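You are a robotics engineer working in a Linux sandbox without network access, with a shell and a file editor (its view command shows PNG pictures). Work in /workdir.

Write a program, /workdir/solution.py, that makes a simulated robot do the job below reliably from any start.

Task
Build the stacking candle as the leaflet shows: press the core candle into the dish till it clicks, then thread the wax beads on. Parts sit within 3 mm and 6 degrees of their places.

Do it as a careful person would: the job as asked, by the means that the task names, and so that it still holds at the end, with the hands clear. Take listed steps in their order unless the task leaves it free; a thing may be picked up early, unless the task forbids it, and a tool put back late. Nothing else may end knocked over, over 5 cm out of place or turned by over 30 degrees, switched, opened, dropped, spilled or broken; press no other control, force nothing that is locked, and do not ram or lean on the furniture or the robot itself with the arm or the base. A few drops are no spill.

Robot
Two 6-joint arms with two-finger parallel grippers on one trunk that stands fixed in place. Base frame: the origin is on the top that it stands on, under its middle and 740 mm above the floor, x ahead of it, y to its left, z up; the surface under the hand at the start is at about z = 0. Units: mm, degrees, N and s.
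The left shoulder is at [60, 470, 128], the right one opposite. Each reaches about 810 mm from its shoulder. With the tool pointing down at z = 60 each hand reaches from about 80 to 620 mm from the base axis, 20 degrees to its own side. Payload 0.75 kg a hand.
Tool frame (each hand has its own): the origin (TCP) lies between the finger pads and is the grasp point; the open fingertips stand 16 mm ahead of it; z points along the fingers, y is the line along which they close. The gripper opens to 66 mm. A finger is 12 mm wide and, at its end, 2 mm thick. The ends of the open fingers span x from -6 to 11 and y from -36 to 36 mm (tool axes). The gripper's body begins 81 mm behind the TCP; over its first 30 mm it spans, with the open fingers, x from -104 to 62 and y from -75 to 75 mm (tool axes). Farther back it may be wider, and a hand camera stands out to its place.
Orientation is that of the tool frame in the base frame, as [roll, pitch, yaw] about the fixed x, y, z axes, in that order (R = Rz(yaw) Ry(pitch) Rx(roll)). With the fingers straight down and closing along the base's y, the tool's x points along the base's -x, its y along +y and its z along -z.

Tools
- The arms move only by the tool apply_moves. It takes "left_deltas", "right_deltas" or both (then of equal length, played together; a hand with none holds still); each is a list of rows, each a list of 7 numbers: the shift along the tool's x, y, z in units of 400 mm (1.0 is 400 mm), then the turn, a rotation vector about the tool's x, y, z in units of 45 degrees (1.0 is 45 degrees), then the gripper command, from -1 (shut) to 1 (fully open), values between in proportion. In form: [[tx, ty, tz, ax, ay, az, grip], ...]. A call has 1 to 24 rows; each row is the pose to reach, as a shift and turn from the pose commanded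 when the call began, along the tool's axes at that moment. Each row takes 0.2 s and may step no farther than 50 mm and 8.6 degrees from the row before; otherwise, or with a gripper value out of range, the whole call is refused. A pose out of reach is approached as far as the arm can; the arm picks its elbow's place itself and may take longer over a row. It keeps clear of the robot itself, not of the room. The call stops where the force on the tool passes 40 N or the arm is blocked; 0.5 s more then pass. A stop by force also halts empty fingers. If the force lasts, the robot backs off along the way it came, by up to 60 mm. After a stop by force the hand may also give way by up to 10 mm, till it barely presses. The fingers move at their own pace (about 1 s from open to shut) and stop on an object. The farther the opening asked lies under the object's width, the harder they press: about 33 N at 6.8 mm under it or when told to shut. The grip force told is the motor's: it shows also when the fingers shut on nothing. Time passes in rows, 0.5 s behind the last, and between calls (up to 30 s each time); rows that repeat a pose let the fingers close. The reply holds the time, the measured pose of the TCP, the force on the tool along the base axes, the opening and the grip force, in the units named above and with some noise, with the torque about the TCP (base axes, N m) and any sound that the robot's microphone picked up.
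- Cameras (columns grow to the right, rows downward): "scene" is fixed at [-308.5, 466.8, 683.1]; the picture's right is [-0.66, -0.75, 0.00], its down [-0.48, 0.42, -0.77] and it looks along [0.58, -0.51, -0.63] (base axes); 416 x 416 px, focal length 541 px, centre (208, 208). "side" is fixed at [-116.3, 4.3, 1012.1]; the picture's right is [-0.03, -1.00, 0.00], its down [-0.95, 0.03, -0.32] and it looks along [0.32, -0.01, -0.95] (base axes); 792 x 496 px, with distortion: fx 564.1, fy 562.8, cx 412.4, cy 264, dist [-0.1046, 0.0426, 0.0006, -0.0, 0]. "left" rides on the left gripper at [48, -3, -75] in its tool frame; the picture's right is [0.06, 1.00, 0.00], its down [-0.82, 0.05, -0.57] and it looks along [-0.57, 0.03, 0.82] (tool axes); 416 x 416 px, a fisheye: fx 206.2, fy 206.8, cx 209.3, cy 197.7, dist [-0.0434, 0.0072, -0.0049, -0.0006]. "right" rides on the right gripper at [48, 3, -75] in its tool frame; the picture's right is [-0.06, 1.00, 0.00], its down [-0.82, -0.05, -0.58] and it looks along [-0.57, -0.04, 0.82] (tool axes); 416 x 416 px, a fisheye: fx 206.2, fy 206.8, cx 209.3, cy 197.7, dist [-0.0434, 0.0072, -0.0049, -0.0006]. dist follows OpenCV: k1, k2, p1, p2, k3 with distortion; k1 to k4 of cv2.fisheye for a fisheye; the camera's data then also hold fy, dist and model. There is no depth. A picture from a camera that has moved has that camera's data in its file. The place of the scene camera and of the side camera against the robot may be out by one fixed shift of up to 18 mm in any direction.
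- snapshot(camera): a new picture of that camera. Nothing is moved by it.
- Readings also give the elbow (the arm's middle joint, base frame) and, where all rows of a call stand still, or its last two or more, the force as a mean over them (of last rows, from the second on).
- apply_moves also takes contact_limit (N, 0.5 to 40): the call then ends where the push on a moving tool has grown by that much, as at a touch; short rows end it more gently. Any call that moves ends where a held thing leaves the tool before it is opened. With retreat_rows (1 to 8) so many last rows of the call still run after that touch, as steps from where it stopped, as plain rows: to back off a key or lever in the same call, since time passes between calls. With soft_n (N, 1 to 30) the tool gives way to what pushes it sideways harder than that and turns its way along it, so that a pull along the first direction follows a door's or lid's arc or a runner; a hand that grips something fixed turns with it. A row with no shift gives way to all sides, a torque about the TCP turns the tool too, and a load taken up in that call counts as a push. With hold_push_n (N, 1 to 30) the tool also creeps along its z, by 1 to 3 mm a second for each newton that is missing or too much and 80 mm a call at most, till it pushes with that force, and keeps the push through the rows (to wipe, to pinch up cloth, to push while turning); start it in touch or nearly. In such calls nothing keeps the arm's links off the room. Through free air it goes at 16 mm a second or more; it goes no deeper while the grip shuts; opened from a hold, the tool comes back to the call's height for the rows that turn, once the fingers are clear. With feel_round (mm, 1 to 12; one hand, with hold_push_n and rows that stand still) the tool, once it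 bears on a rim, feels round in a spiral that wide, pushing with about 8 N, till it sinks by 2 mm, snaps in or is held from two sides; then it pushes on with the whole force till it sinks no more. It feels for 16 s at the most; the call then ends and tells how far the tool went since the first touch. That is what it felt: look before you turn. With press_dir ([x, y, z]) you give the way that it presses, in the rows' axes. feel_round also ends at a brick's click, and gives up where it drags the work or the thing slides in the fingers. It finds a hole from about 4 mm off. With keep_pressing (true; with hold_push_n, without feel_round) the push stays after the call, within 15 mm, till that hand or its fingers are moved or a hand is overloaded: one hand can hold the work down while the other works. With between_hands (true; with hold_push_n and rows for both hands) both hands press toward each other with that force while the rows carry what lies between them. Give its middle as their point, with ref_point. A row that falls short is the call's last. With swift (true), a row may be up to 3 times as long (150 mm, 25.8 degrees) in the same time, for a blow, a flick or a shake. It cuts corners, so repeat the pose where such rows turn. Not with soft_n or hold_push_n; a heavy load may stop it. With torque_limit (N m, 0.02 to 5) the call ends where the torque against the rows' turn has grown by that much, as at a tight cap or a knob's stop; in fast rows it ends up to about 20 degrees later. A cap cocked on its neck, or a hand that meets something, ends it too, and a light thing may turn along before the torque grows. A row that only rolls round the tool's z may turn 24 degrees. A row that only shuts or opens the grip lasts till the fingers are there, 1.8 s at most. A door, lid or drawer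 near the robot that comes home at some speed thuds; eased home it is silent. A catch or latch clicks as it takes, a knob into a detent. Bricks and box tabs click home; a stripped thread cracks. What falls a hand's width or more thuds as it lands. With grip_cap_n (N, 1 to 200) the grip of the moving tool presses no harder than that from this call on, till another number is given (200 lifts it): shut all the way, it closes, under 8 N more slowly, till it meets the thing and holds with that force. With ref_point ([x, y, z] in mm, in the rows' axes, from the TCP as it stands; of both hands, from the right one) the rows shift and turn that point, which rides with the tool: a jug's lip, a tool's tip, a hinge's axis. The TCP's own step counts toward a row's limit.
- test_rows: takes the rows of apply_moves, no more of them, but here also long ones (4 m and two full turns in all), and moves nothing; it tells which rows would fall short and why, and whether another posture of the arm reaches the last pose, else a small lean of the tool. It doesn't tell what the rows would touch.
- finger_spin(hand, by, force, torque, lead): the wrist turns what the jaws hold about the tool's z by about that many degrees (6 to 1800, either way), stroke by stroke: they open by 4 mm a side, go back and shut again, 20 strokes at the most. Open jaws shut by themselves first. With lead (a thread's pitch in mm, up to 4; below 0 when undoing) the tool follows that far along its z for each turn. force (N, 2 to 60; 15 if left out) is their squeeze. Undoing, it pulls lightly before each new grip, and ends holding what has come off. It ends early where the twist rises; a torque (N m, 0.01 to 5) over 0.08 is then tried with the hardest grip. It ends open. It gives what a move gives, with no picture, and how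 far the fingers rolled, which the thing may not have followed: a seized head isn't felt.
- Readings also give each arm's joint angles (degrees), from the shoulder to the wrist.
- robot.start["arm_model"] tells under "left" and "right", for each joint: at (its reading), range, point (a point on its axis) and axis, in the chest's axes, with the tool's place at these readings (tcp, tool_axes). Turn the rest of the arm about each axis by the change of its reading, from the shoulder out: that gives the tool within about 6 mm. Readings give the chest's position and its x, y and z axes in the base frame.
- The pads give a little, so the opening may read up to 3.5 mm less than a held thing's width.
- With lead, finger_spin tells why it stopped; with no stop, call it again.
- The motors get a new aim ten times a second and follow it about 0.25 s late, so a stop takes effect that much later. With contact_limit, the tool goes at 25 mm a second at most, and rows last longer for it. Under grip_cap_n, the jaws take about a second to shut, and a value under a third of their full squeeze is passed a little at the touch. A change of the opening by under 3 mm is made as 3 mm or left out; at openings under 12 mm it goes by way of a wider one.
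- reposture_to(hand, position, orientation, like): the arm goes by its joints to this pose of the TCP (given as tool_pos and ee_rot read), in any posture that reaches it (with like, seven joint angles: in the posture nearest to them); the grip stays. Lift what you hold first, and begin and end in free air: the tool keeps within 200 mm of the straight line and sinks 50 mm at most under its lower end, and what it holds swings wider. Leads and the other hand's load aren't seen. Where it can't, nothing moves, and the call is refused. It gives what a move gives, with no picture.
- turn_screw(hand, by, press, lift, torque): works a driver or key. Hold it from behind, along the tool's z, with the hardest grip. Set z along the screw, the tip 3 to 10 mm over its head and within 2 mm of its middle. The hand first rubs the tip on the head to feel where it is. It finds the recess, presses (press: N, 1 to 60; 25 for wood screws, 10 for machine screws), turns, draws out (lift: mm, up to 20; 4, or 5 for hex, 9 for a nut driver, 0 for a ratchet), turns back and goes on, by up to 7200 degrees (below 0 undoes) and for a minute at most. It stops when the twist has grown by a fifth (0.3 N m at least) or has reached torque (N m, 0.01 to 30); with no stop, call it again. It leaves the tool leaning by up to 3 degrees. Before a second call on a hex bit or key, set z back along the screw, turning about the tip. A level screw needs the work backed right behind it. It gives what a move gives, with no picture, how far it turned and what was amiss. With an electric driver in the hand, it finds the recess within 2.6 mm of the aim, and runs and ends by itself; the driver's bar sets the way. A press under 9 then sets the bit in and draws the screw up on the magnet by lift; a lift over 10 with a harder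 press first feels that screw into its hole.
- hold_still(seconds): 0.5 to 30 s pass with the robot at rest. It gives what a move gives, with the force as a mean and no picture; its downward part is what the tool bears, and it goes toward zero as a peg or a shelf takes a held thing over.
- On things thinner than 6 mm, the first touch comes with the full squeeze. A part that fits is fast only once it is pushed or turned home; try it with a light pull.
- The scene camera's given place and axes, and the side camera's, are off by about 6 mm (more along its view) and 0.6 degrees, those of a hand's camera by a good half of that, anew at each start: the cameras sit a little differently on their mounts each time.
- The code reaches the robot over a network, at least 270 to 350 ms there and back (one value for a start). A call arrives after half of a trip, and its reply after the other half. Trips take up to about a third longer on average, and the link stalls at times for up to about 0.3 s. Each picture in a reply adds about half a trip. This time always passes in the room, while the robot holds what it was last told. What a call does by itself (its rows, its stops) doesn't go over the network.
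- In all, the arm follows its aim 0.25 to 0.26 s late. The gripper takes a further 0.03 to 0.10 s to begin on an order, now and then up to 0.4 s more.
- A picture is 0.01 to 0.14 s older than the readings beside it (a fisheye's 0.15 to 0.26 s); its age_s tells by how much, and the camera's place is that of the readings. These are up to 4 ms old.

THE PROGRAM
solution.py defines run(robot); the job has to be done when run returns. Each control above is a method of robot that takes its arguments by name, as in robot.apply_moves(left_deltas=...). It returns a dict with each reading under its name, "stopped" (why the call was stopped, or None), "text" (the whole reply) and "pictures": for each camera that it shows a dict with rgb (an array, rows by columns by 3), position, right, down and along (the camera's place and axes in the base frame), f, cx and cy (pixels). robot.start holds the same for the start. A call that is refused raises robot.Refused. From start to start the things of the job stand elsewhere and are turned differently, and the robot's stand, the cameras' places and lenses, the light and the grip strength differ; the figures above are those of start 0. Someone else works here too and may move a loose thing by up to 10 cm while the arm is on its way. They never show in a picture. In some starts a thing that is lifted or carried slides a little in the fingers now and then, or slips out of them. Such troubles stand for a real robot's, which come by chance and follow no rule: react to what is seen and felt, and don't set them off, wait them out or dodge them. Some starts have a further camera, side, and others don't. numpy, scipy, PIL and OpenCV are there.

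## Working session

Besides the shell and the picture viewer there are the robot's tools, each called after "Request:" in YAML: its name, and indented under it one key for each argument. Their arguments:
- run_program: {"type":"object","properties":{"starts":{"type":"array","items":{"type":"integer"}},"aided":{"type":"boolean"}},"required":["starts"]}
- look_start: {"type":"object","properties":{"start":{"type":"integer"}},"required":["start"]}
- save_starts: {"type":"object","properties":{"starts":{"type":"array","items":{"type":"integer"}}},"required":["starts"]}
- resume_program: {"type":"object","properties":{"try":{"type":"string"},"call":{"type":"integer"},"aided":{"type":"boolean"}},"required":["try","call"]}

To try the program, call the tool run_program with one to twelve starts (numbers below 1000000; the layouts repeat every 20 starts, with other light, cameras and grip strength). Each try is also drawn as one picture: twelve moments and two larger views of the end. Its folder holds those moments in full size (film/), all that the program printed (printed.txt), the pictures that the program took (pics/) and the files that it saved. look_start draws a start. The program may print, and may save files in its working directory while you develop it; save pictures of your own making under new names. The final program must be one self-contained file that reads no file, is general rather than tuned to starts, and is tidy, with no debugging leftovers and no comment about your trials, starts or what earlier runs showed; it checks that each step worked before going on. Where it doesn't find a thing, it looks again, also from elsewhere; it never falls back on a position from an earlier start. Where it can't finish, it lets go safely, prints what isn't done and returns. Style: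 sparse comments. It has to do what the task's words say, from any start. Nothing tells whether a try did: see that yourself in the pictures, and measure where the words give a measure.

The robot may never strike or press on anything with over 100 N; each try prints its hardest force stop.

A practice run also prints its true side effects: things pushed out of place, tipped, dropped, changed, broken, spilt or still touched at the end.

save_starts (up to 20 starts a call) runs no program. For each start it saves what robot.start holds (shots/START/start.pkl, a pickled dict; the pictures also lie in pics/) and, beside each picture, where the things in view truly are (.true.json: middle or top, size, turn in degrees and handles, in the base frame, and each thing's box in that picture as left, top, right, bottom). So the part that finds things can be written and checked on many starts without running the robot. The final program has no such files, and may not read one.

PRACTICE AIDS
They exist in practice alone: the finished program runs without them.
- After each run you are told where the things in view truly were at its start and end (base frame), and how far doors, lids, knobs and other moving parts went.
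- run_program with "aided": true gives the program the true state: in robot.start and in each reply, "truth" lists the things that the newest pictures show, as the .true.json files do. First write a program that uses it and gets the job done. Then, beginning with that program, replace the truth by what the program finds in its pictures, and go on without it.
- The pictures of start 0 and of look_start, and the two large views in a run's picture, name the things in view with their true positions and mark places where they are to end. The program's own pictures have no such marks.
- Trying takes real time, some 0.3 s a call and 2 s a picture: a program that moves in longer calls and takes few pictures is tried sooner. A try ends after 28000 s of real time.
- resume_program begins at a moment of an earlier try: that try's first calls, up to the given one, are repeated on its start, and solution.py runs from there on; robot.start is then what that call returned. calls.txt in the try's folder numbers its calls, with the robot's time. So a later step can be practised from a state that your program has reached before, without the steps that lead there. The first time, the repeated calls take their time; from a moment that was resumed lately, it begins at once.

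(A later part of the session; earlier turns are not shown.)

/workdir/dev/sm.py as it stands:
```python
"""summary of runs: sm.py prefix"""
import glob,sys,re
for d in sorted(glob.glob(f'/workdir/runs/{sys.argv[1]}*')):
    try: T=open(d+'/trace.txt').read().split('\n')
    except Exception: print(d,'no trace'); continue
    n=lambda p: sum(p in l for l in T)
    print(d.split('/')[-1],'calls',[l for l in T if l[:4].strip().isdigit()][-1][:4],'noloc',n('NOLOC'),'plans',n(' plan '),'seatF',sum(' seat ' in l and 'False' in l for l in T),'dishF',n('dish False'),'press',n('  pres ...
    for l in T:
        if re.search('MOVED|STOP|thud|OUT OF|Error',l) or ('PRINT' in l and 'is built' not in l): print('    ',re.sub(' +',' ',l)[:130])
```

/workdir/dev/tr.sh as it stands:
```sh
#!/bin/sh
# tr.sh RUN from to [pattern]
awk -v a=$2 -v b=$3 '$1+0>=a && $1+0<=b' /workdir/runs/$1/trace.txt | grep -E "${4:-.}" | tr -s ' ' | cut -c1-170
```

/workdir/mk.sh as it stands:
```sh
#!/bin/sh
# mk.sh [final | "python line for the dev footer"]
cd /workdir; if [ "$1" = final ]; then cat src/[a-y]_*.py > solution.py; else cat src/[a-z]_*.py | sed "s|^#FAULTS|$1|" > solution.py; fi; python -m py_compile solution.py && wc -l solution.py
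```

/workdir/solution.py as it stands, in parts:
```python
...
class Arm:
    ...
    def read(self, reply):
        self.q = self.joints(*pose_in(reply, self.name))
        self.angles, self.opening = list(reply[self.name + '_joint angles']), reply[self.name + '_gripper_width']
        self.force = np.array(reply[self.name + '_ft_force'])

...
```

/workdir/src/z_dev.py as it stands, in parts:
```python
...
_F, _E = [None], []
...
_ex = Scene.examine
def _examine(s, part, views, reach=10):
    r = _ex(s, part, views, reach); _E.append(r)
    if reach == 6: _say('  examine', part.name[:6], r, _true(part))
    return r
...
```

```bash
cd /workdir; python - <<'E'
import re
s=open('src/z_dev.py').read()
s=s.replace("def _examine(s, part, views, reach=10):\n    r = _ex(s, part, views, reach); _E.append(r)","def _examine(s, part, views, reach=10, **k):\n    r = _ex(s, part, views, reach, **k); _E.append(r)")
open('src/z_dev.py','w').write(s)
E
./mk.sh ""; cat dev/lib.py; cat dev/sub.py; python -m pyflakes solution.py 2>&1 | head
```

```text
1685 solution.py
import glob,pickle,sys,time,__main__
for f in sorted(glob.glob('/workdir/src/[a-y]_*.py')): exec(compile(open(f).read(),f,'exec'))
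from util import montage,load
np.set_printoptions(precision=2,suppress=True,linewidth=200)
def rpose(r,h): return np.array(r[h+'_tool_pos'],float), Rotation.from_euler('xyz',r[h+'_ee_rot'],degrees=True).as_matrix()
def mount_of(r,h,pic):
    p,R=rpose(r,h); return R.T@(pic['position']-p), R.T@Rotation.from_matrix(np.array([pic['right'],pic['down'],pic['along']]).T).as_matrix()
def draw(view,things,scale=2,im=None,col=(255,0,255)):
    im=cv2.resize(view.rgb.clip(0,255).astype('u1'),None,fx=scale,fy=scale,interpolation=cv2.INTER_CUBIC) if im is None else im
    for t in things:
        for X,n,l in t.outlines(view):
            for u in view.project(X): cv2.circle(im,tuple(((u+.5)*scale-.5).round().astype(int).tolist()),1,col,-1)
    return im
def key(n): return 'dish' if n=='candle dish' else n.split()[0]
def localised(run):
    """views of a logged run, in the true frame"""
    L=pickle.load(open(run+'/log.pkl','rb')); st=L[0][2]; arms={h:Arm(h,st) for h in('left','right')}; out=[]; truth={}; board=None
    for i,(n,k,r) in enumerate(L):
        if 'clock' in r: last=r
        for t in r.get('truth',[]): truth[key(t['name'])]=t
        if n!='snapshot' or k['camera'] not in arms: continue
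        if board is None: T=truth['dish']; board=Board(*T['centre'][:2],T['yaw']+90)
        h=k['camera']; pic=r['pictures'][h]; a=arms[h]; a.read(last); v=a.view(pic,a.opening)
        if not a.sightings:
            b=Board.seek(v)
            if b is None: continue
            a.gains.append(b.gain(v)); v=a.view(pic,a.opening); M=board.R@b.R.T; v.p,v.R=board.p+M@(v.p-b.p),M@v.R
            fit([v],board,[12,12,8,4,4,4],(30,20,14,10),mover=v)
        v.ok=a.locate(v,board); g=board.gain(v) if v.ok else None
        if g is not None: a.gains.append(g)
        v.truth=dict(truth); v.i=i; v.h=h; v.opening=a.opening; v.board=board; v.run=run; v.raw=None; v.rgb=v.rgb.clip(0,255).round().astype('u1'); out.append(v)
    return out
def cached(run):
    import os
    f='/tmp/loc_'+os.path.basename(run)+'.pkl'
    if not os.path.exists(f): pickle.dump([v.__dict__ for v in localised(run)],open(f,'wb'))
    out=[]
    for d in pickle.load(open(f,'rb')):
        v=View.__new__(View); v.__dict__=d; v.rgb=v.rgb.astype('f4'); out.append(v)
    return out
__main__.Board=Board
def sub(f,*pairs):
    s=open('/workdir/src/'+f).read()
    for a,b in zip(pairs[::2],pairs[1::2]):
        assert a in s,(f,a)
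        s=s.replace(a,b)
    open('/workdir/src/'+f,'w').write(s)
def cut(f,a,b,new):
    s=open('/workdir/src/'+f).read(); i=s.index(a); j=s.index(b,i) if b else len(s)
    open('/workdir/src/'+f,'w').write(s[:i]+new+s[j:])
python3.13: No module named pyflakes
```

Request:
run_program:
  starts: [113,114,115,116]
  aided: true

```text
start 113: the program ran to its end; ended at 628 s after 292 calls; force stops 0; side effects: none; picture: runs/019_start113/film.png
truly, at the start (base frame, mm): candle dish middle [287.0, -47.0, 26.0], turned -95.0 degrees; pink fluted bead middle [166.0, -34.0, 23.0], turned 100.0 degrees; yellow hexagon bead middle [228.0, 290.0, 10.0], turned -93.0 degrees; green ball bead middle [228.0, -164.0, 29.0], turned -82.0 degrees; white disc bead middle [320.0, 296.0, 8.0], turned -118.0 degrees; purple square bead middle [365.0, -235.0, 24.0], turned 12.0 degrees; orange disc bead middle [317.0, 142.0, 19.0], turned 153.0 degrees; blue cone bead middle [292.0, -190.0, 25.0], turned -22.0 degrees; core candle middle [368.0, 76.0, 113.0], turned -95.0 degrees; grooved post middle [408.0, -395.0, 81.0], turned -90.0 degrees; grooved post middle [348.0, -395.0, 81.0], turned -90.0 degrees; grooved post middle [288.0, -395.0, 81.0], turned -90.0 degrees; lantern roof middle [368.0, -520.0, 40.0], turned -90.0 degrees; grooved post middle [228.0, -395.0, 81.0], turned -90.0 degrees; beeswax candle middle [233.0, -480.0, 43.0], turned -90.0 degrees; candle cup middle [233.0, -570.0, 24.0], turned -90.0 degrees
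truly, at the end (base frame, mm): candle dish middle [287.0, -47.0, 26.0], turned -95.0 degrees; pink fluted bead middle [286.0, -47.0, 53.0], turned -168.0 degrees; yellow hexagon bead middle [286.0, -47.0, 75.0], turned 85.0 degrees; green ball bead middle [286.0, -46.0, 102.0], turned -51.0 degrees; white disc bead middle [286.0, -47.0, 128.0], turned 73.0 degrees; purple square bead middle [287.0, -47.0, 149.0], turned 84.0 degrees; orange disc bead middle [286.0, -46.0, 170.0], turned 78.0 degrees; blue cone bead middle [286.0, -47.0, 192.0], turned 8.0 degrees; core candle middle [287.0, -47.0, 126.0], turned -144.0 degrees; grooved post middle [348.0, -395.0, 81.0], turned -90.0 degrees; grooved post middle [288.0, -395.0, 81.0], turned -90.0 degrees; grooved post middle [408.0, -395.0, 81.0], turned -90.0 degrees; grooved post middle [228.0, -395.0, 81.0], turned -90.0 degrees; beeswax candle middle [233.0, -480.0, 43.0], turned -90.0 degrees; lantern roof middle [368.0, -520.0, 40.0], turned -90.0 degrees; candle cup middle [233.0, -570.0, 24.0], turned -90.0 degrees
292 The stacking candle is built.
292 calls 293 cpu 20

start 114: the program ran to its end; ended at 591 s after 274 calls; force stops 0; side effects: none; picture: runs/019_start114/film.png
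truly, at the start (base frame, mm): candle dish middle [288.0, 2.0, 26.0], turned -92.0 degrees; pink fluted bead middle [414.0, -56.0, 23.0], turned -81.0 degrees; yellow hexagon bead middle [306.0, 131.0, 21.0], turned 28.0 degrees; green ball bead middle [294.0, -104.0, 29.0], turned -12.0 degrees; white disc bead middle [127.0, 17.0, 14.0], turned -172.0 degrees; purple square bead middle [149.0, -256.0, 24.0], turned 13.0 degrees; orange disc bead middle [205.0, 252.0, 19.0], turned 101.0 degrees; blue cone bead middle [181.0, 100.0, 25.0], turned -49.0 degrees; core candle middle [361.0, 130.0, 113.0], turned -92.0 degrees; stacking candle work board middle [288.0, 2.0, 17.0], turned -92.0 degrees; stacking candle leaflet middle [578.0, 48.0, 133.0], turned -88.0 degrees; grooved post middle [288.0, -345.0, 81.0], turned -90.0 degrees; grooved post middle [228.0, -345.0, 81.0], turned -90.0 degrees; grooved post middle [348.0, -345.0, 81.0], turned -90.0 degrees; grooved post middle [408.0, -345.0, 81.0], turned -90.0 degrees
truly, at the end (base frame, mm): candle dish middle [288.0, 2.0, 26.0], turned -92.0 degrees; pink fluted bead middle [289.0, 2.0, 53.0], turned -38.0 degrees; yellow hexagon bead middle [288.0, 2.0, 75.0], turned -31.0 degrees; green ball bead middle [287.0, 2.0, 102.0], turned -31.0 degrees; white disc bead middle [288.0, 1.0, 128.0], turned -111.0 degrees; purple square bead middle [288.0, 2.0, 149.0], turned 178.0 degrees; orange disc bead middle [288.0, 2.0, 170.0], turned 18.0 degrees; blue cone bead middle [288.0, 1.0, 192.0], turned -13.0 degrees; core candle middle [288.0, 2.0, 126.0], turned 147.0 degrees; grooved post middle [348.0, -345.0, 81.0], turned -90.0 degrees; grooved post middle [288.0, -345.0, 81.0], turned -90.0 degrees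; grooved post middle [408.0, -345.0, 81.0], turned -90.0 degrees; grooved post middle [228.0, -345.0, 81.0], turned -90.0 degrees; beeswax candle middle [233.0, -430.0, 43.0], turned -90.0 degrees; lantern roof middle [368.0, -470.0, 40.0], turned -90.0 degrees; candle cup middle [233.0, -520.0, 24.0], turned -90.0 degrees
274 The stacking candle is built.
274 calls 275 cpu 23

start 115: the program ran to its end; ended at 691 s after 328 calls; force stops 0; side effects: none; picture: runs/019_start115/film.png
truly, at the start (base frame, mm): candle dish middle [268.0, 34.0, 26.0], turned -99.0 degrees; pink fluted bead middle [331.0, -167.0, 23.0], turned -35.0 degrees; yellow hexagon bead middle [198.0, 215.0, 21.0], turned -9.0 degrees; green ball bead middle [85.0, -107.0, 21.0], turned -47.0 degrees; white disc bead middle [394.0, 212.0, 19.0], turned 169.0 degrees; purple square bead middle [243.0, -263.0, 18.0], turned -40.0 degrees; orange disc bead middle [133.0, 36.0, 19.0], turned 171.0 degrees; blue cone bead middle [398.0, -29.0, 25.0], turned 172.0 degrees; core candle middle [357.0, 151.0, 113.0], turned -99.0 degrees; grooved post middle [408.0, -395.0, 81.0], turned -90.0 degrees; grooved post middle [348.0, -395.0, 81.0], turned -90.0 degrees; grooved post middle [288.0, -395.0, 81.0], turned -90.0 degrees; lantern roof middle [368.0, -520.0, 40.0], turned -90.0 degrees; grooved post middle [228.0, -395.0, 81.0], turned -90.0 degrees; beeswax candle middle [233.0, -480.0, 43.0], turned -90.0 degrees; candle cup middle [233.0, -570.0, 24.0], turned -90.0 degrees
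truly, at the end (base frame, mm): candle dish middle [269.0, 34.0, 26.0], turned -99.0 degrees; pink fluted bead middle [269.0, 33.0, 53.0], turned 28.0 degrees; yellow hexagon bead middle [269.0, 33.0, 75.0], turned 82.0 degrees; green ball bead middle [268.0, 34.0, 102.0], turned -143.0 degrees; white disc bead middle [269.0, 33.0, 128.0], turned 26.0 degrees; purple square bead middle [268.0, 34.0, 149.0], turned 171.0 degrees; orange disc bead middle [268.0, 34.0, 170.0], turned -92.0 degrees; blue cone bead middle [269.0, 34.0, 192.0], turned -164.0 degrees; core candle middle [269.0, 34.0, 126.0], turned -148.0 degrees; grooved post middle [288.0, -395.0, 81.0], turned -90.0 degrees; grooved post middle [348.0, -395.0, 81.0], turned -90.0 degrees; grooved post middle [228.0, -395.0, 81.0], turned -90.0 degrees; grooved post middle [408.0, -395.0, 81.0], turned -90.0 degrees; beeswax candle middle [233.0, -480.0, 43.0], turned -90.0 degrees; lantern roof middle [368.0, -520.0, 40.0], turned -90.0 degrees; candle cup middle [233.0, -570.0, 24.0], turned -90.0 degrees
328 The stacking candle is built.
328 calls 329 cpu 28

start 116: the program ran to its end; ended at 625 s after 298 calls; force stops 0; side effects: none; picture: runs/019_start116/film.png
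truly, at the start (base frame, mm): candle dish middle [307.0, -46.0, 26.0], turned -86.0 degrees; pink fluted bead middle [448.0, -290.0, 23.0], turned -1.0 degrees; yellow hexagon bead middle [195.0, 196.0, 21.0], turned -25.0 degrees; green ball bead middle [169.0, -37.0, 29.0], turned 139.0 degrees; white disc bead middle [135.0, 111.0, 14.0], turned 97.0 degrees; purple square bead middle [224.0, -302.0, 24.0], turned 9.0 degrees; orange disc bead middle [279.0, 306.0, 8.0], turned -139.0 degrees; blue cone bead middle [301.0, -154.0, 25.0], turned -42.0 degrees; core candle middle [367.0, 89.0, 113.0], turned -86.0 degrees; stacking candle work board middle [307.0, -46.0, 17.0], turned -86.0 degrees; stacking candle leaflet middle [582.0, -20.0, 133.0], turned -90.0 degrees; grooved post middle [288.0, -395.0, 81.0], turned -90.0 degrees; grooved post middle [348.0, -395.0, 81.0], turned -90.0 degrees; grooved post middle [228.0, -395.0, 81.0], turned -90.0 degrees; grooved post middle [408.0, -395.0, 81.0], turned -90.0 degrees
truly, at the end (base frame, mm): candle dish middle [307.0, -46.0, 26.0], turned -86.0 degrees; pink fluted bead middle [307.0, -46.0, 53.0], turned 62.0 degrees; yellow hexagon bead middle [307.0, -46.0, 75.0], turned -86.0 degrees; green ball bead middle [306.0, -46.0, 102.0], turned -149.0 degrees; white disc bead middle [306.0, -46.0, 128.0], turned -178.0 degrees; purple square bead middle [306.0, -46.0, 149.0], turned -176.0 degrees; orange disc bead middle [306.0, -46.0, 170.0], turned 82.0 degrees; blue cone bead middle [307.0, -45.0, 192.0], turned -38.0 degrees; core candle middle [307.0, -46.0, 126.0], turned -127.0 degrees; grooved post middle [348.0, -395.0, 81.0], turned -90.0 degrees; grooved post middle [288.0, -395.0,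 81.0], turned -90.0 degrees; grooved post middle [408.0, -395.0, 81.0], turned -90.0 degrees; grooved post middle [228.0, -395.0, 81.0], turned -90.0 degrees; beeswax candle middle [233.0, -480.0, 43.0], turned -90.0 degrees; lantern roof middle [368.0, -520.0, 40.0], turned -90.0 degrees; candle cup middle [233.0, -570.0, 24.0], turned -90.0 degrees
298 The stacking candle is built.
298 calls 299 cpu 24
```

```bash
cd /workdir; python dev/sm.py 019; ./mk.sh "_FAULTS = {'core': [(120, 200)]}; _ONLY = ['core']"
```

```text
019_start113 calls  292 noloc 10 plans 16 seatF 0 dishF 0 press 10 minheld 0.64 minseat 0.56
019_start114 calls  274 noloc 5 plans 16 seatF 0 dishF 0 press 7 minheld 0.66 minseat 0.5
019_start115 calls  328 noloc 4 plans 18 seatF 0 dishF 0 press 6 minheld 0.67 minseat 0.5
      232 MOVED purple [285.0, -150.0, 28.0] [283.0, -150.0, 24.0] 0
019_start116 calls  298 noloc 7 plans 17 seatF 0 dishF 0 press 7 minheld 0.71 minseat 0.6
      110 MOVED yellow [195.0, 196.0, 21.0] [232.0, 149.0, 21.0] 0
1685 solution.py
```

View /workdir/runs/019_start115/film.png

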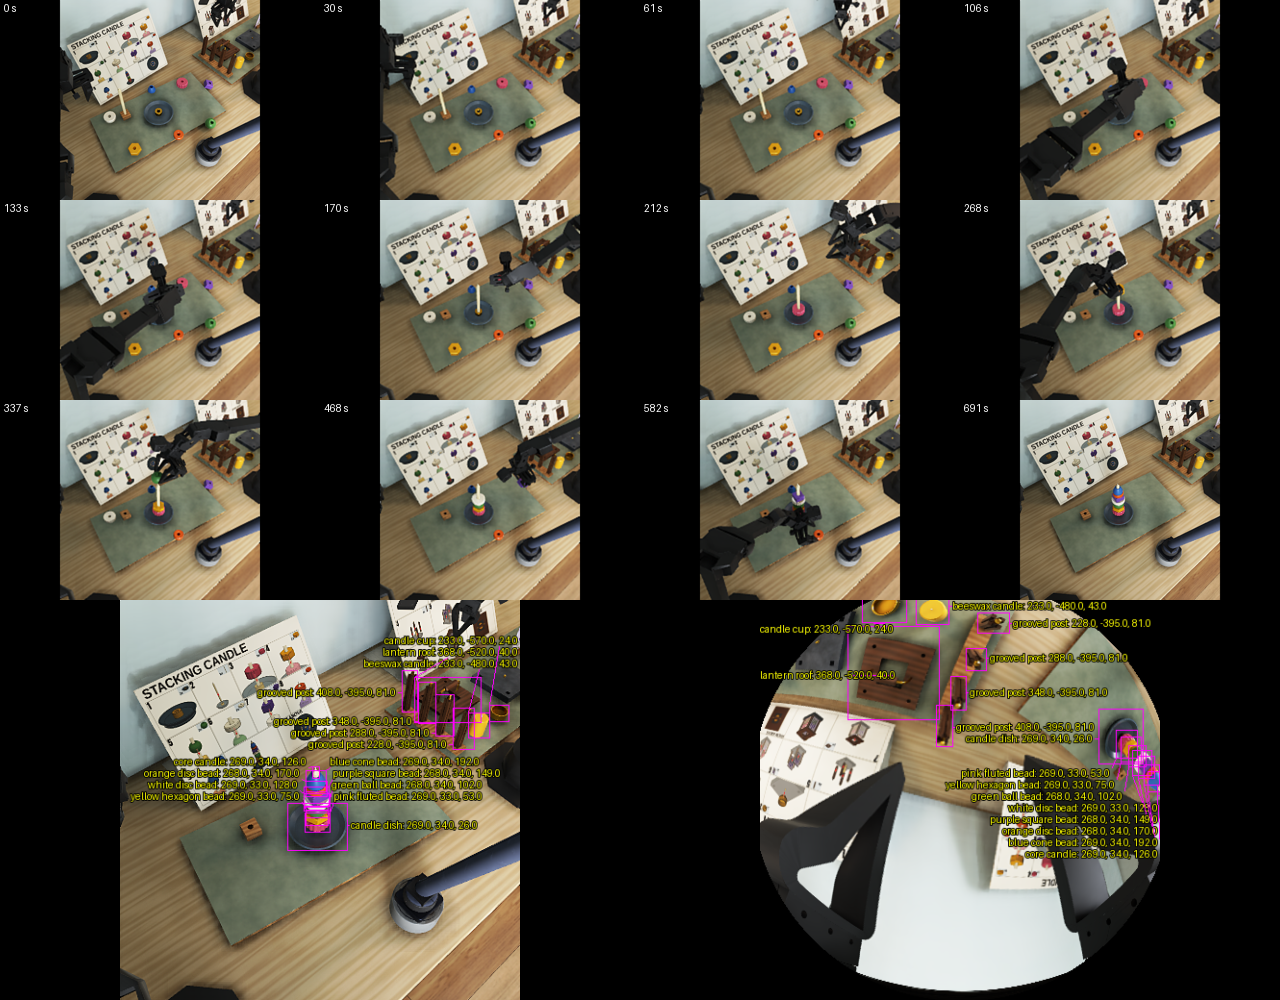

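Request:
run_program:
  starts: [117,118,119]
  aided: true

```text
start 117: the program ran to its end; ended at 602 s after 231 calls; force stops 0; side effects: none; picture: runs/020_start117/film.png
truly, at the start (base frame, mm): candle dish middle [334.0, -31.0, 26.0], turned -94.0 degrees; pink fluted bead middle [345.0, -180.0, 23.0], turned 9.0 degrees; yellow hexagon bead middle [447.0, -6.0, 21.0], turned 99.0 degrees; green ball bead middle [444.0, -184.0, 29.0], turned -64.0 degrees; white disc bead middle [360.0, 302.0, 8.0], turned -125.0 degrees; purple square bead middle [209.0, 22.0, 24.0], turned -126.0 degrees; orange disc bead middle [235.0, 217.0, 19.0], turned -105.0 degrees; blue cone bead middle [163.0, -266.0, 20.0], turned -30.0 degrees; core candle middle [412.0, 93.0, 113.0], turned -94.0 degrees; stacking candle work board middle [334.0, -31.0, 17.0], turned -94.0 degrees; stacking candle leaflet middle [612.0, 72.0, 133.0], turned -92.0 degrees; grooved post middle [338.0, -395.0, 81.0], turned -90.0 degrees; grooved post middle [398.0, -395.0, 81.0], turned -90.0 degrees; grooved post middle [278.0, -395.0, 81.0], turned -90.0 degrees; grooved post middle [458.0, -395.0, 81.0], turned -90.0 degrees
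truly, at the end (base frame, mm): candle dish middle [334.0, -32.0, 26.0], turned -94.0 degrees; pink fluted bead middle [346.0, -180.0, 23.0], turned 9.0 degrees; yellow hexagon bead middle [447.0, -6.0, 21.0], turned 99.0 degrees; green ball bead middle [444.0, -184.0, 29.0], turned -64.0 degrees; white disc bead middle [360.0, 302.0, 8.0], turned -125.0 degrees; purple square bead middle [209.0, 22.0, 24.0], turned -126.0 degrees; orange disc bead middle [235.0, 217.0, 19.0], turned -105.0 degrees; blue cone bead middle [163.0, -266.0, 20.0], turned -30.0 degrees; core candle middle [334.0, -31.0, 126.0], turned 151.0 degrees; grooved post middle [338.0, -395.0, 81.0], turned -90.0 degrees; grooved post middle [278.0, -395.0, 81.0], turned -90.0 degrees; grooved post middle [398.0, -395.0, 81.0], turned -90.0 degrees; grooved post middle [458.0, -395.0, 81.0], turned -90.0 degrees; beeswax candle middle [283.0, -480.0, 43.0], turned -90.0 degrees; lantern roof middle [418.0, -520.0, 40.0], turned -90.0 degrees; candle cup middle [283.0, -570.0, 24.0], turned -90.0 degrees
44 Mishap: the core candle left the fingers.
74 Mishap: there is no way to take the core candle.
102 Mishap: there is no way to take the core candle.
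135 Mishap: there is no way to take the core candle.
231 Not in place: pink fluted bead, yellow hexagon bead, green ball bead, white disc bead, purple square bead, orange disc bead, blue cone bead.
231 calls 232 cpu 40

start 118: the program ran to its end; ended at 281 s after 123 calls; force stops 0; side effects: none; picture: runs/020_start118/film.png
truly, at the start (base frame, mm): candle dish middle [298.0, -51.0, 26.0], turned -86.0 degrees; pink fluted bead middle [159.0, -212.0, 20.0], turned -125.0 degrees; yellow hexagon bead middle [379.0, -175.0, 21.0], turned -48.0 degrees; green ball bead middle [379.0, -311.0, 29.0], turned 30.0 degrees; white disc bead middle [303.0, 206.0, 19.0], turned -178.0 degrees; purple square bead middle [455.0, -329.0, 19.0], turned -179.0 degrees; orange disc bead middle [420.0, 39.0, 19.0], turned -92.0 degrees; blue cone bead middle [428.0, -66.0, 25.0], turned -97.0 degrees; core candle middle [359.0, 83.0, 113.0], turned -86.0 degrees; stacking candle work board middle [298.0, -51.0, 17.0], turned -86.0 degrees; stacking candle leaflet middle [582.0, -20.0, 133.0], turned -90.0 degrees; grooved post middle [348.0, -395.0, 81.0], turned -90.0 degrees; grooved post middle [288.0, -395.0, 81.0], turned -90.0 degrees; grooved post middle [408.0, -395.0, 81.0], turned -90.0 degrees; grooved post middle [228.0, -395.0, 81.0], turned -90.0 degrees; beeswax candle middle [233.0, -480.0, 43.0], turned -90.0 degrees
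truly, at the end (base frame, mm): candle dish middle [298.0, -51.0, 26.0], turned -86.0 degrees; pink fluted bead middle [159.0, -212.0, 20.0], turned -125.0 degrees; yellow hexagon bead middle [379.0, -175.0, 21.0], turned -48.0 degrees; green ball bead middle [379.0, -311.0, 29.0], turned 30.0 degrees; white disc bead middle [303.0, 206.0, 19.0], turned -178.0 degrees; purple square bead middle [455.0, -329.0, 19.0], turned -178.0 degrees; orange disc bead middle [420.0, 39.0, 19.0], turned -92.0 degrees; blue cone bead middle [428.0, -66.0, 25.0], turned -97.0 degrees; core candle middle [298.0, -51.0, 126.0], turned -4.0 degrees; grooved post middle [288.0, -395.0, 81.0], turned -90.0 degrees; grooved post middle [348.0, -395.0, 81.0], turned -90.0 degrees; grooved post middle [228.0, -395.0, 81.0], turned -90.0 degrees; grooved post middle [408.0, -395.0, 81.0], turned -90.0 degrees; beeswax candle middle [233.0, -480.0, 43.0], turned -90.0 degrees; lantern roof middle [368.0, -520.0, 40.0], turned -90.0 degrees; candle cup middle [233.0, -570.0, 24.0], turned -90.0 degrees
49 Mishap: the core candle left the fingers.
123 Not in place: pink fluted bead, yellow hexagon bead, green ball bead, white disc bead, purple square bead, orange disc bead, blue cone bead.
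123 calls 124 cpu 18

start 119: the program ran to its end; ended at 293 s after 140 calls; force stops 0; side effects: none; picture: runs/020_start119/film.png
truly, at the start (base frame, mm): candle dish middle [337.0, -51.0, 26.0], turned -90.0 degrees; pink fluted bead middle [301.0, -187.0, 23.0], turned -18.0 degrees; yellow hexagon bead middle [324.0, 147.0, 21.0], turned 164.0 degrees; green ball bead middle [176.0, 125.0, 21.0], turned -25.0 degrees; white disc bead middle [426.0, 240.0, 15.0], turned -28.0 degrees; purple square bead middle [215.0, -25.0, 24.0], turned 82.0 degrees; orange disc bead middle [212.0, 236.0, 15.0], turned 67.0 degrees; blue cone bead middle [188.0, -166.0, 22.0], turned -22.0 degrees; core candle middle [407.0, 79.0, 113.0], turned -90.0 degrees; stacking candle work board middle [337.0, -51.0, 17.0], turned -90.0 degrees; stacking candle leaflet middle [618.0, -28.0, 133.0], turned -90.0 degrees; grooved post middle [278.0, -395.0, 81.0], turned -90.0 degrees; grooved post middle [338.0, -395.0, 81.0], turned -90.0 degrees; grooved post middle [398.0, -395.0, 81.0], turned -90.0 degrees; grooved post middle [458.0, -395.0, 81.0], turned -90.0 degrees
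truly, at the end (base frame, mm): candle dish middle [337.0, -51.0, 26.0], turned -90.0 degrees; pink fluted bead middle [301.0, -187.0, 23.0], turned -18.0 degrees; yellow hexagon bead middle [324.0, 147.0, 21.0], turned 164.0 degrees; green ball bead middle [176.0, 124.0, 20.0], turned -24.0 degrees; white disc bead middle [427.0, 241.0, 14.0], turned -29.0 degrees; purple square bead middle [215.0, -25.0, 24.0], turned 82.0 degrees; orange disc bead middle [212.0, 236.0, 15.0], turned 67.0 degrees; blue cone bead middle [188.0, -166.0, 22.0], turned -22.0 degrees; core candle middle [337.0, -51.0, 126.0], turned 67.0 degrees; grooved post middle [338.0, -395.0, 81.0], turned -90.0 degrees; grooved post middle [278.0, -395.0, 81.0], turned -90.0 degrees; grooved post middle [398.0, -395.0, 81.0], turned -90.0 degrees; grooved post middle [458.0, -395.0, 81.0], turned -90.0 degrees; beeswax candle middle [283.0, -480.0, 43.0], turned -90.0 degrees; lantern roof middle [418.0, -520.0, 40.0], turned -90.0 degrees; candle cup middle [283.0, -570.0, 24.0], turned -90.0 degrees
44 Mishap: the core candle left the fingers.
140 Not in place: pink fluted bead, yellow hexagon bead, green ball bead, white disc bead, purple square bead, orange disc bead, blue cone bead.
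140 calls 141 cpu 16
```

```bash
cd /workdir; python dev/sm.py 020; dev/tr.sh 020_start117 40 235 'seek|plan|DETOUR|PRINT|update|examine|held|seat|grip|press|HEARD' | cut -c1-190 | head -90
```

```text
020_start117 calls  231 noloc 0 plans 12 seatF 12 dishF 0 press 10 minheld 0.83 minseat 0.76
      44 PRINT Mishap: the core candle left the fingers.
      45 MOVED core [334.0, 144.0, 17.0] [316.0, 145.0, 17.0] 90
      74 PRINT Mishap: there is no way to take the core candle.
      102 PRINT Mishap: there is no way to take the core candle.
      135 PRINT Mishap: there is no way to take the core candle.
      180 MOVED core [344.0, 148.0, 19.0] [341.0, 153.0, 17.0] 90
      231 PRINT Not in place: pink fluted bead, yellow hexagon bead, green ball bead, white disc bead, purple square bead, orange disc 
020_start118 calls  123 noloc 0 plans 4 seatF 3 dishF 3 press 7 minheld 0.85 minseat 0.7
      49 PRINT Mishap: the core candle left the fingers.
      123 PRINT Not in place: pink fluted bead, yellow hexagon bead, green ball bead, white disc bead, purple square bead, orange disc 
020_start119 calls  140 noloc 0 plans 4 seatF 3 dishF 2 press 8 minheld 0.84 minseat 0.83
      44 PRINT Mishap: the core candle left the fingers.
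      140 PRINT Not in place: pink fluted bead, yellow hexagon bead, green ball bead, white disc bead, purple square bead, orange disc 
 40 held core c 0.90 [15. 0.4 24.6] lean 0.1 err [0.6 1.9 1. ] tilt 0/0 true [414. 94. 167.]
 43 grip 26.00 26.40
 44 PRINT Mishap: the core candle left the fingers.
 45 grip 34.00 34.00
 48 seat core c False 0.23 25.36 [316. 145. 17.]
 50 seat core c False 0.25 28.35 [316. 145. 17.]
 52 seat core c False 0.18 20.65 [316. 145. 17.]
 59 seek core c True [0.57, 1.0, 0.65] [312.8 141.4 17.4] err [-0.3 1.1 0.4] tilt 90/90 true [316. 145. 17.]
 68 seek core c True [0.98, 0.85, 0.66] [313.1 142. 17.6] err [-0.1 1.7 0.6] tilt 90/90 true [316. 145. 17.]
 68 DETOUR core c [343.7 143.4 19. ] [ 0.9 0.5 -0. ]
 68 plan core c left [27. 0. 12.5] tilt 90
 70 update core c True err [0.4 1.6 0.4] tilt 89/90 true [316. 145. 17.]
 70 plan core c left [32.9 0. 50.7] tilt 40
 74 update core c True err [-0.2 0.8 0.4] tilt 89/90 true [316. 145. 17.]
 74 PRINT Mishap: there is no way to take the core candle.
 77 seat core c False 0.24 26.14 [316. 145. 17.]
 79 seat core c False 0.23 26.15 [316. 145. 17.]
 81 seat core c False 0.26 29.64 [316. 145. 17.]
 88 seek core c True [1.0, 0.89, 0.6] [312.8 141.9 17.6] err [-0.3 1.7 0.6] tilt 90/90 true [316. 145. 17.]
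 98 seek core c True [0.98, 0.65, 0.74] [313. 141.7 17.2] err [-0.1 1.4 0.2] tilt 90/90 true [316. 145. 17.]
 98 plan core c left [-12.1 0. 6.6] tilt 65
 102 update core c True err [-0. 0.4 -0.1] tilt 89/90 true [316. 145. 17.]
 102 PRINT Mishap: there is no way to take the core candle.
 105 seat core c False 0.29 32.59 [316. 145. 17.]
 107 seat core c False 0.19 21.16 [316. 145. 17.]
 109 seat core c False 0.30 32.53 [316. 145. 17.]
 116 seek core c True [0.99, 0.99, 0.54] [312.7 141.3 17.3] err [-0.4 1. 0.3] tilt 89/90 true [316. 145. 17.]
 124 seek core c True [0.99, 0.66, 0.8] [313. 142. 17.4] err [-0.1 1.7 0.4] tilt 90/90 true [316. 145. 17.]
 124 plan core c left [-12.1 0. 6.6] tilt 65
 128 update core c True err [-0. 0.8 -0.3] tilt 89/90 true [316. 145. 17.]
 128 plan core c left [15.2 0. 19.3] tilt 65
 131 seek purple True [0.87] [207.3 20.5 24. ] err [2.8 1.9 0. ] tilt 0/0 true [209. 22. 24.]
 131 seek orange True [0.83] [234.6 213.9 19. ] err [ 1.5 0.6 -0. ] tilt 0/0 true [235. 217. 19.]
 131 update core c True err [-0. 0.2 0.1] tilt 89/90 true [316. 145. 17.]
 131 plan core c left [ 6.1 0. 15.1] tilt 65
 133 examine core c 0.99 err [-0.1 0.4 0.1] tilt 89/90 true [316. 145. 17.]
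 135 update core c True err [-0. -0.2 0.4] tilt 88/90 true [316. 145. 17.]
 135 PRINT Mishap: there is no way to take the core candle.
 138 seat core c False 0.13 14.32 [316. 145. 17.]
 140 seat core c False 0.25 27.89 [316. 145. 17.]
 142 seat core c False 0.29 32.14 [316. 145. 17.]
 149 seek core c True [0.99, 0.94, 0.57] [312.6 141.5 17.9] err [-0.5 1.2 0.9] tilt 89/90 true [316. 145. 17.]
 159 seek core c True [0.99, 0.68, 0.79] [313. 141.5 17.1] err [-0.1 1.2 0.1] tilt 90/90 true [316. 145. 17.]
 159 DETOUR core c [343.7 143.4 19. ] [ 0.9 0.5 -0. ]
 159 plan core c left [27. 0. 12.5] tilt 90
 163 update core c True err [0.4 2. 0. ] tilt 90/90 true [316. 145. 17.]
 163 DETOUR core c [343.7 143.4 19. ] [ 0.9 0.5 -0. ]
 163 plan core c left [27. 0. 12.5] tilt 90
 165 examine core c 0.99 err [0.3 3.3 0.8] tilt 90/90 true [316. 145. 17.]
 168 examine core c 1.00 err [0.4 3.8 1. ] tilt 90/90 true [316. 145. 17.]
 169 grip 0 10.40
 172 held core c 0.98 [28.3 0.7 12.3] lean 90.0 err [0.9 3.4 0.8] tilt 90/90 true [315. 145. 75.]
 175 held core c 0.99 [28.4 0.7 12.4] lean 90.0 err [2. 1.8 0.3] tilt 90/90 true [344. 147. 78.]
 180 grip 34.00 33.40
 181 plan core c left [-11.7 0. 5.7] tilt 65
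 185 update core c True err [1. 0.5 0.2] tilt 89/90 true [341. 153. 17.]
 185 plan core c left [-12. 0. 6.7] tilt 65
 187 examine core c 0.99 err [1.6 1. 0.1] tilt 90/90 true [341. 153. 17.]
 190 examine core c 0.99 err [2.2 1.3 0. ] tilt 90/90 true [341. 153. 17.]
 193 examine core c 0.99 err [2.2 1.3 0. ] tilt 90/90 true [341. 153. 17.]
 194 grip 0 10.40
 197 held core c 0.98 [-10.8 0.6 8.5] lean 90.3 err [ 1.7 2.1 -0.3] tilt 90/90 true [342. 153. 76.]
 201 held core c 0.85 [-10.9 0.6 8.5] lean 0.1 err [0.4 0.1 1.5] tilt 0/0 true [333. -31. 165.]
 204 held core c 0.84 [-11. 0.5 8.9] lean 0.1 err [ 1.2 -0.5 2.2] tilt 0/0 true [332. -31. 153.]
 208 held core c 0.83 [-10.9 0.5 9.1] lean 0.2 err [ 1.1 -0. 1.2] tilt 0/0 true [334. -31. 149.]
 209 held core c 0.88 [-10.6 0.5 9.4] lean 0.5 err [ 0.6 -0.5 0.5] tilt 0/0 true [334. -31. 149.]
 212 held core c 0.86 [-10.5 0.5 9.6] lean 0.3 err [ 0.8 -0.4 0.2] tilt 0/0 true [334. -30. 149.]
 217 press [332. -22.5 121.7] F [ 0.4 -0.6 3.4] 10.40 65.0
 218 press [332.2 -22.5 121.5] F [ 1.9 -0.8 5. ] 10.40 65.3
 219 press [332.3 -22.6 121.4] F [0.9 0.4 8.5] 10.40 65.5
 220 press [332.5 -23. 121.3] F [0.2 1.5 9. ] 10.40 65.8
 221 press [332.8 -23.2 121.7] F [-5.4 5.7 11.1] 10.40 65.7
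 222 press [332.9 -23.4 121.7] F [-5.6 5. 11.9] 10.40 65.5
 223 press [332.9 -23.5 121.7] F [-3.1 5.1 13.7] 10.40 65.5
 224 press [332.7 -24.1 121.5] F [-0.2 2.5 16.4] 10.40 65.6
 225 HEARD snap
 225 press [331.9 -24.1 120.5] F [-2.8 3.4 17.5] 10.40 65.4
 226 press [332. -24.1 120.4] F [-0.5 1.2 -0.5] 10.40 65.4
 227 grip 34.00 34.40
 229 seat core c True 0.76 100.96 [334. -31. 126.]
 231 PRINT Not in place: pink fluted bead, yellow hexagon bead, green ball bead, white disc bead, purple square bead, orange disc bead, blue cone bead.
```

View /workdir/runs/020_start117/film.png

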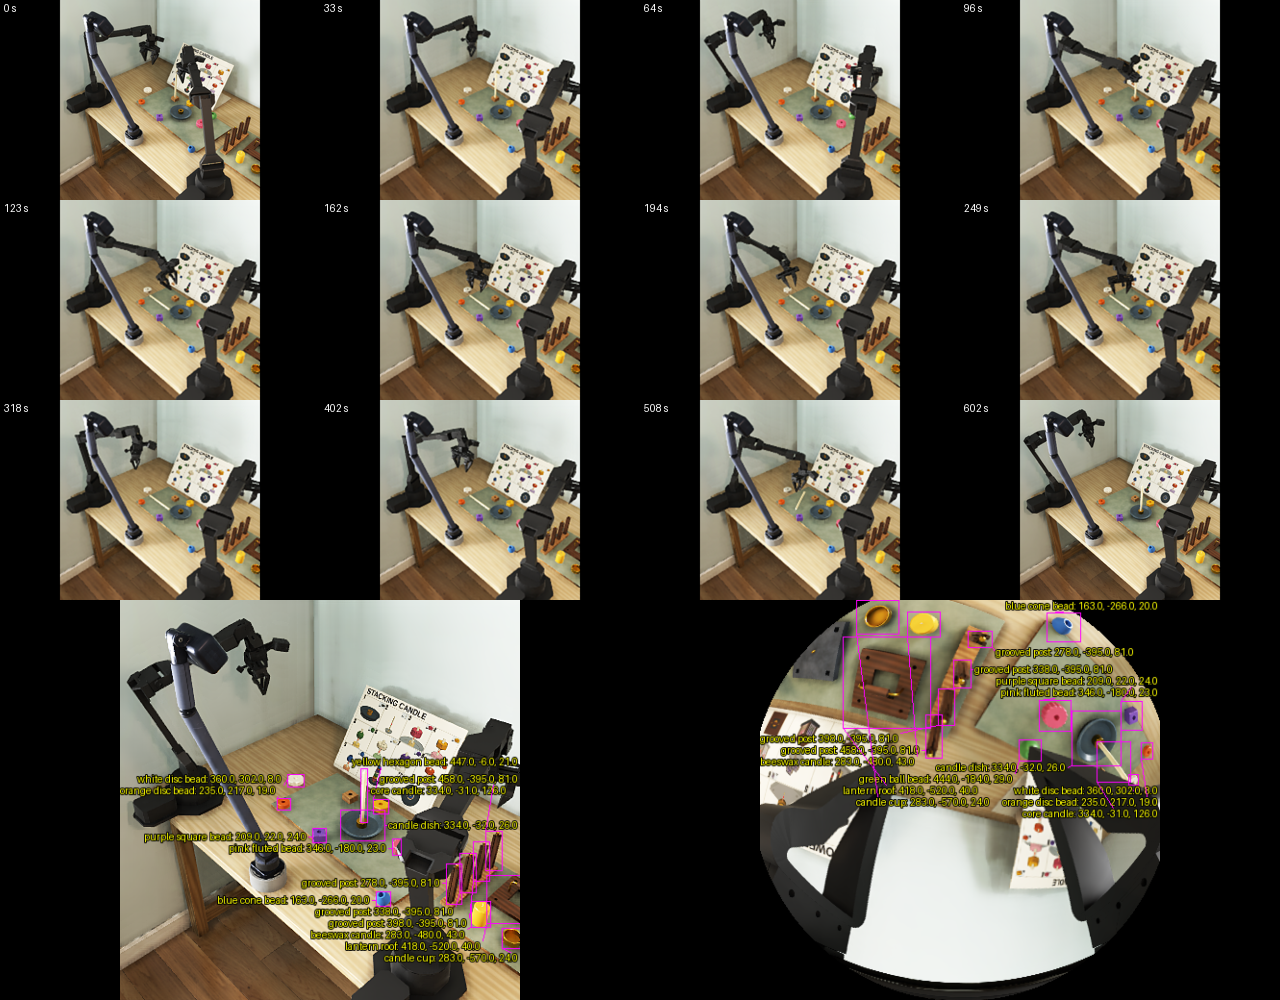

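```bash
cd /workdir; for p in core pink yellow green white purple orange blue; do echo -n "$p T: "; grep -h " seat $p" runs/01[89]*/trace.txt runs/02*/trace.txt | grep True | sed 's/.*True //' | awk '{print $1}' | sort -n | tr '\n' ' '; echo -n " F: "; grep -h " seat $p" runs/01[6789]*/trace.txt runs/02*/trace.txt | grep False | sed 's/.*False //' | awk '{print $1}' | sort -n | tr '\n' ' '; echo; done; dev/tr.sh 020_start118 49 100 'seek|plan|DETOUR|PRINT|update|dish|seat' | head -30;  dev/tr.sh 020_start119 44 100 'seek|plan|DETOUR|PRINT|update|dish|seat' | head -30
```

```text
core T: 0.64 0.68 0.69 0.70 0.73 0.76 0.79 0.83 0.83 0.83 0.84 0.85 0.88 0.89 0.92 0.94  F: 0.13 0.14 0.18 0.18 0.19 0.19 0.22 0.23 0.23 0.24 0.25 0.25 0.26 0.29 0.29 0.30 0.31 0.33 
pink T: 0.64 0.64 0.64 0.65 0.65 0.65 0.65 0.66 0.67 0.67 0.68 0.68 0.69  F: 0.00 0.00 0.00 0.00 0.00 0.00 
yellow T: 0.63 0.65 0.66 0.67 0.68 0.68 0.68 0.69 0.70 0.71 0.74 0.74 0.75  F: 
green T: 0.40 0.41 0.50 0.50 0.50 0.55 0.56 0.57 0.58 0.58 0.62 0.63 0.64  F: 
white T: 0.70 0.73 0.74 0.74 0.75 0.77 0.77 0.77 0.78 0.79 0.79 0.80 0.80  F: 0.16 0.16 0.22 
purple T: 0.56 0.58 0.60 0.60 0.61 0.63 0.65 0.69 0.71 0.73 0.73 0.98  F: 
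orange T: 0.63 0.64 0.65 0.65 0.66 0.66 0.67 0.67 0.67 0.68 0.69 0.70  F: 0.02 0.02 0.03 0.03 0.04 0.04 
blue T: 0.56 0.56 0.59 0.59 0.60 0.61 0.62 0.63 0.63 0.67 0.68 0.71  F: 
 49 PRINT Mishap: the core candle left the fingers.
 53 dish True 0.81 58.51 [313.6 -46.1 40.9] err [-1. 0.7 -0.1] tilt 0/0 true [298. -51. 26.]
 53 seat core c False 0.22 24.28 [343. 128. 33.]
 55 dish True 0.87 62.38 [313.2 -44.9 40.9] err [-1.4 2. -0.1] tilt 0/0 true [298. -51. 26.]
 55 seat core c False 0.33 37.28 [343. 128. 33.]
 57 dish True 0.80 57.71 [313.8 -46.4 41. ] err [-0.8 0.5 -0. ] tilt 0/0 true [298. -51. 26.]
 57 seat core c False 0.18 20.12 [343. 128. 33.]
 64 seek core c True [0.97, 0.88, 0.96] [356.4 132.9 33.7] err [-0.7 0.1 0.7] tilt 100/101 true [343. 128. 33.]
 73 seek core c True [0.87, 0.78, 0.97] [355.9 135. 33.9] err [-1.2 2.2 0.9] tilt 101/101 true [343. 128. 33.]
 73 plan core c left [-1.3 0. 7.2] tilt 65
 78 update core c True err [-0.8 0.9 0.1] tilt 101/101 true [343. 128. 33.]
 78 plan core c left [-1.3 0. 7.2] tilt 65
 92 dish False 0.80 10.36 [313.8 -46.4 41. ] err [-0.8 0.5 -0. ] tilt 0/0 true [298. -51. 26.] miss [ 0.7 0.9 23.5]
 92 seek dish True [0.57, 0.0, 0.0] [315. -44.6 41. ] err [ 0.4 2.2 -0. ] tilt 0/0 true [298. -51. 26.]
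 94 dish False 0.76 12.85 [315. -44.6 41. ] err [ 0.4 2.2 -0. ] tilt 0/0 true [298. -51. 26.] miss [ 0.2 -0.8 13.8]
 95 dish False 0.83 12.47 [315. -44.6 41. ] err [0.4 2.2 0. ] tilt 0/0 true [298. -51. 26.] miss [ 0.2 -0.7 13.2]
 97 dish True 0.75 17.32 [315.2 -45.4 41. ] err [ 0.6 1.4 -0. ] tilt 0/0 true [298. -51. 26.] miss [1.9 0.3 6.4]
 44 PRINT Mishap: the core candle left the fingers.
 48 dish True 0.75 54.06 [338.1 -50.1 40.9] err [ 0.3 1.5 -0.1] tilt 0/0 true [337. -51. 26.]
 48 seat core c False 0.19 22.17 [402. 122. 34.]
 50 dish True 0.79 57.21 [338.1 -50. 40.9] err [ 0.4 1.6 -0.1] tilt 0/0 true [337. -51. 26.]
 50 seat core c False 0.31 34.65 [402. 122. 34.]
 52 dish True 0.72 51.89 [337.8 -50.1 40.9] err [ 0.1 1.5 -0.1] tilt 0/0 true [337. -51. 26.]
 52 seat core c False 0.14 15.75 [402. 122. 34.]
 59 seek core c True [0.99, 0.8, 0.88] [402.3 110.2 35.9] err [ -0.5 -11.2 1.9] tilt 78/101 true [402. 122. 34.]
 69 seek core c True [0.82, 0.97, 0.82] [402.8 122.9 34.6] err [-0.1 1.5 0.6] tilt 102/101 true [402. 122. 34.]
 69 plan core c left [-1.3 0. 7.2] tilt 65
 74 seek purple True [0.73] [217.8 -24.2 24. ] err [2.1 1.3 0. ] tilt 0/0 true [215. -25. 24.]
 74 update core c True err [ 0.4 1. -0.5] tilt 101/101 true [402. 122. 34.]
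 74 plan core c left [-1.3 0. 7.2] tilt 65
 87 dish False 0.93 13.93 [337.8 -50.1 41. ] err [0.1 1.5 0. ] tilt 0/0 true [337. -51. 26.] miss [-0.6 2.2 23. ]
 87 seek dish True [0.9, 0.0, 0.0] [339. -48.4 41. ] err [ 1.3 3.2 -0. ] tilt 0/0 true [337. -51. 26.]
 90 dish True 0.91 22.84 [338.8 -49.7 40.9] err [ 1.1 1.8 -0.1] tilt 0/0 true [337. -51. 26.] miss [-0.5 2. 11.7]
 94 dish True 0.88 22.98 [338.8 -49.7 40.9] err [ 1.1 1.8 -0.1] tilt 0/0 true [337. -51. 26.] miss [-0.5 -1.1 5.5]
 98 dish True 0.83 19.82 [339.3 -48.9 40.9] err [ 1.5 2.6 -0.1] tilt 0/0 true [337. -51. 26.] miss [ 0.8 -0.8 7.5]
```

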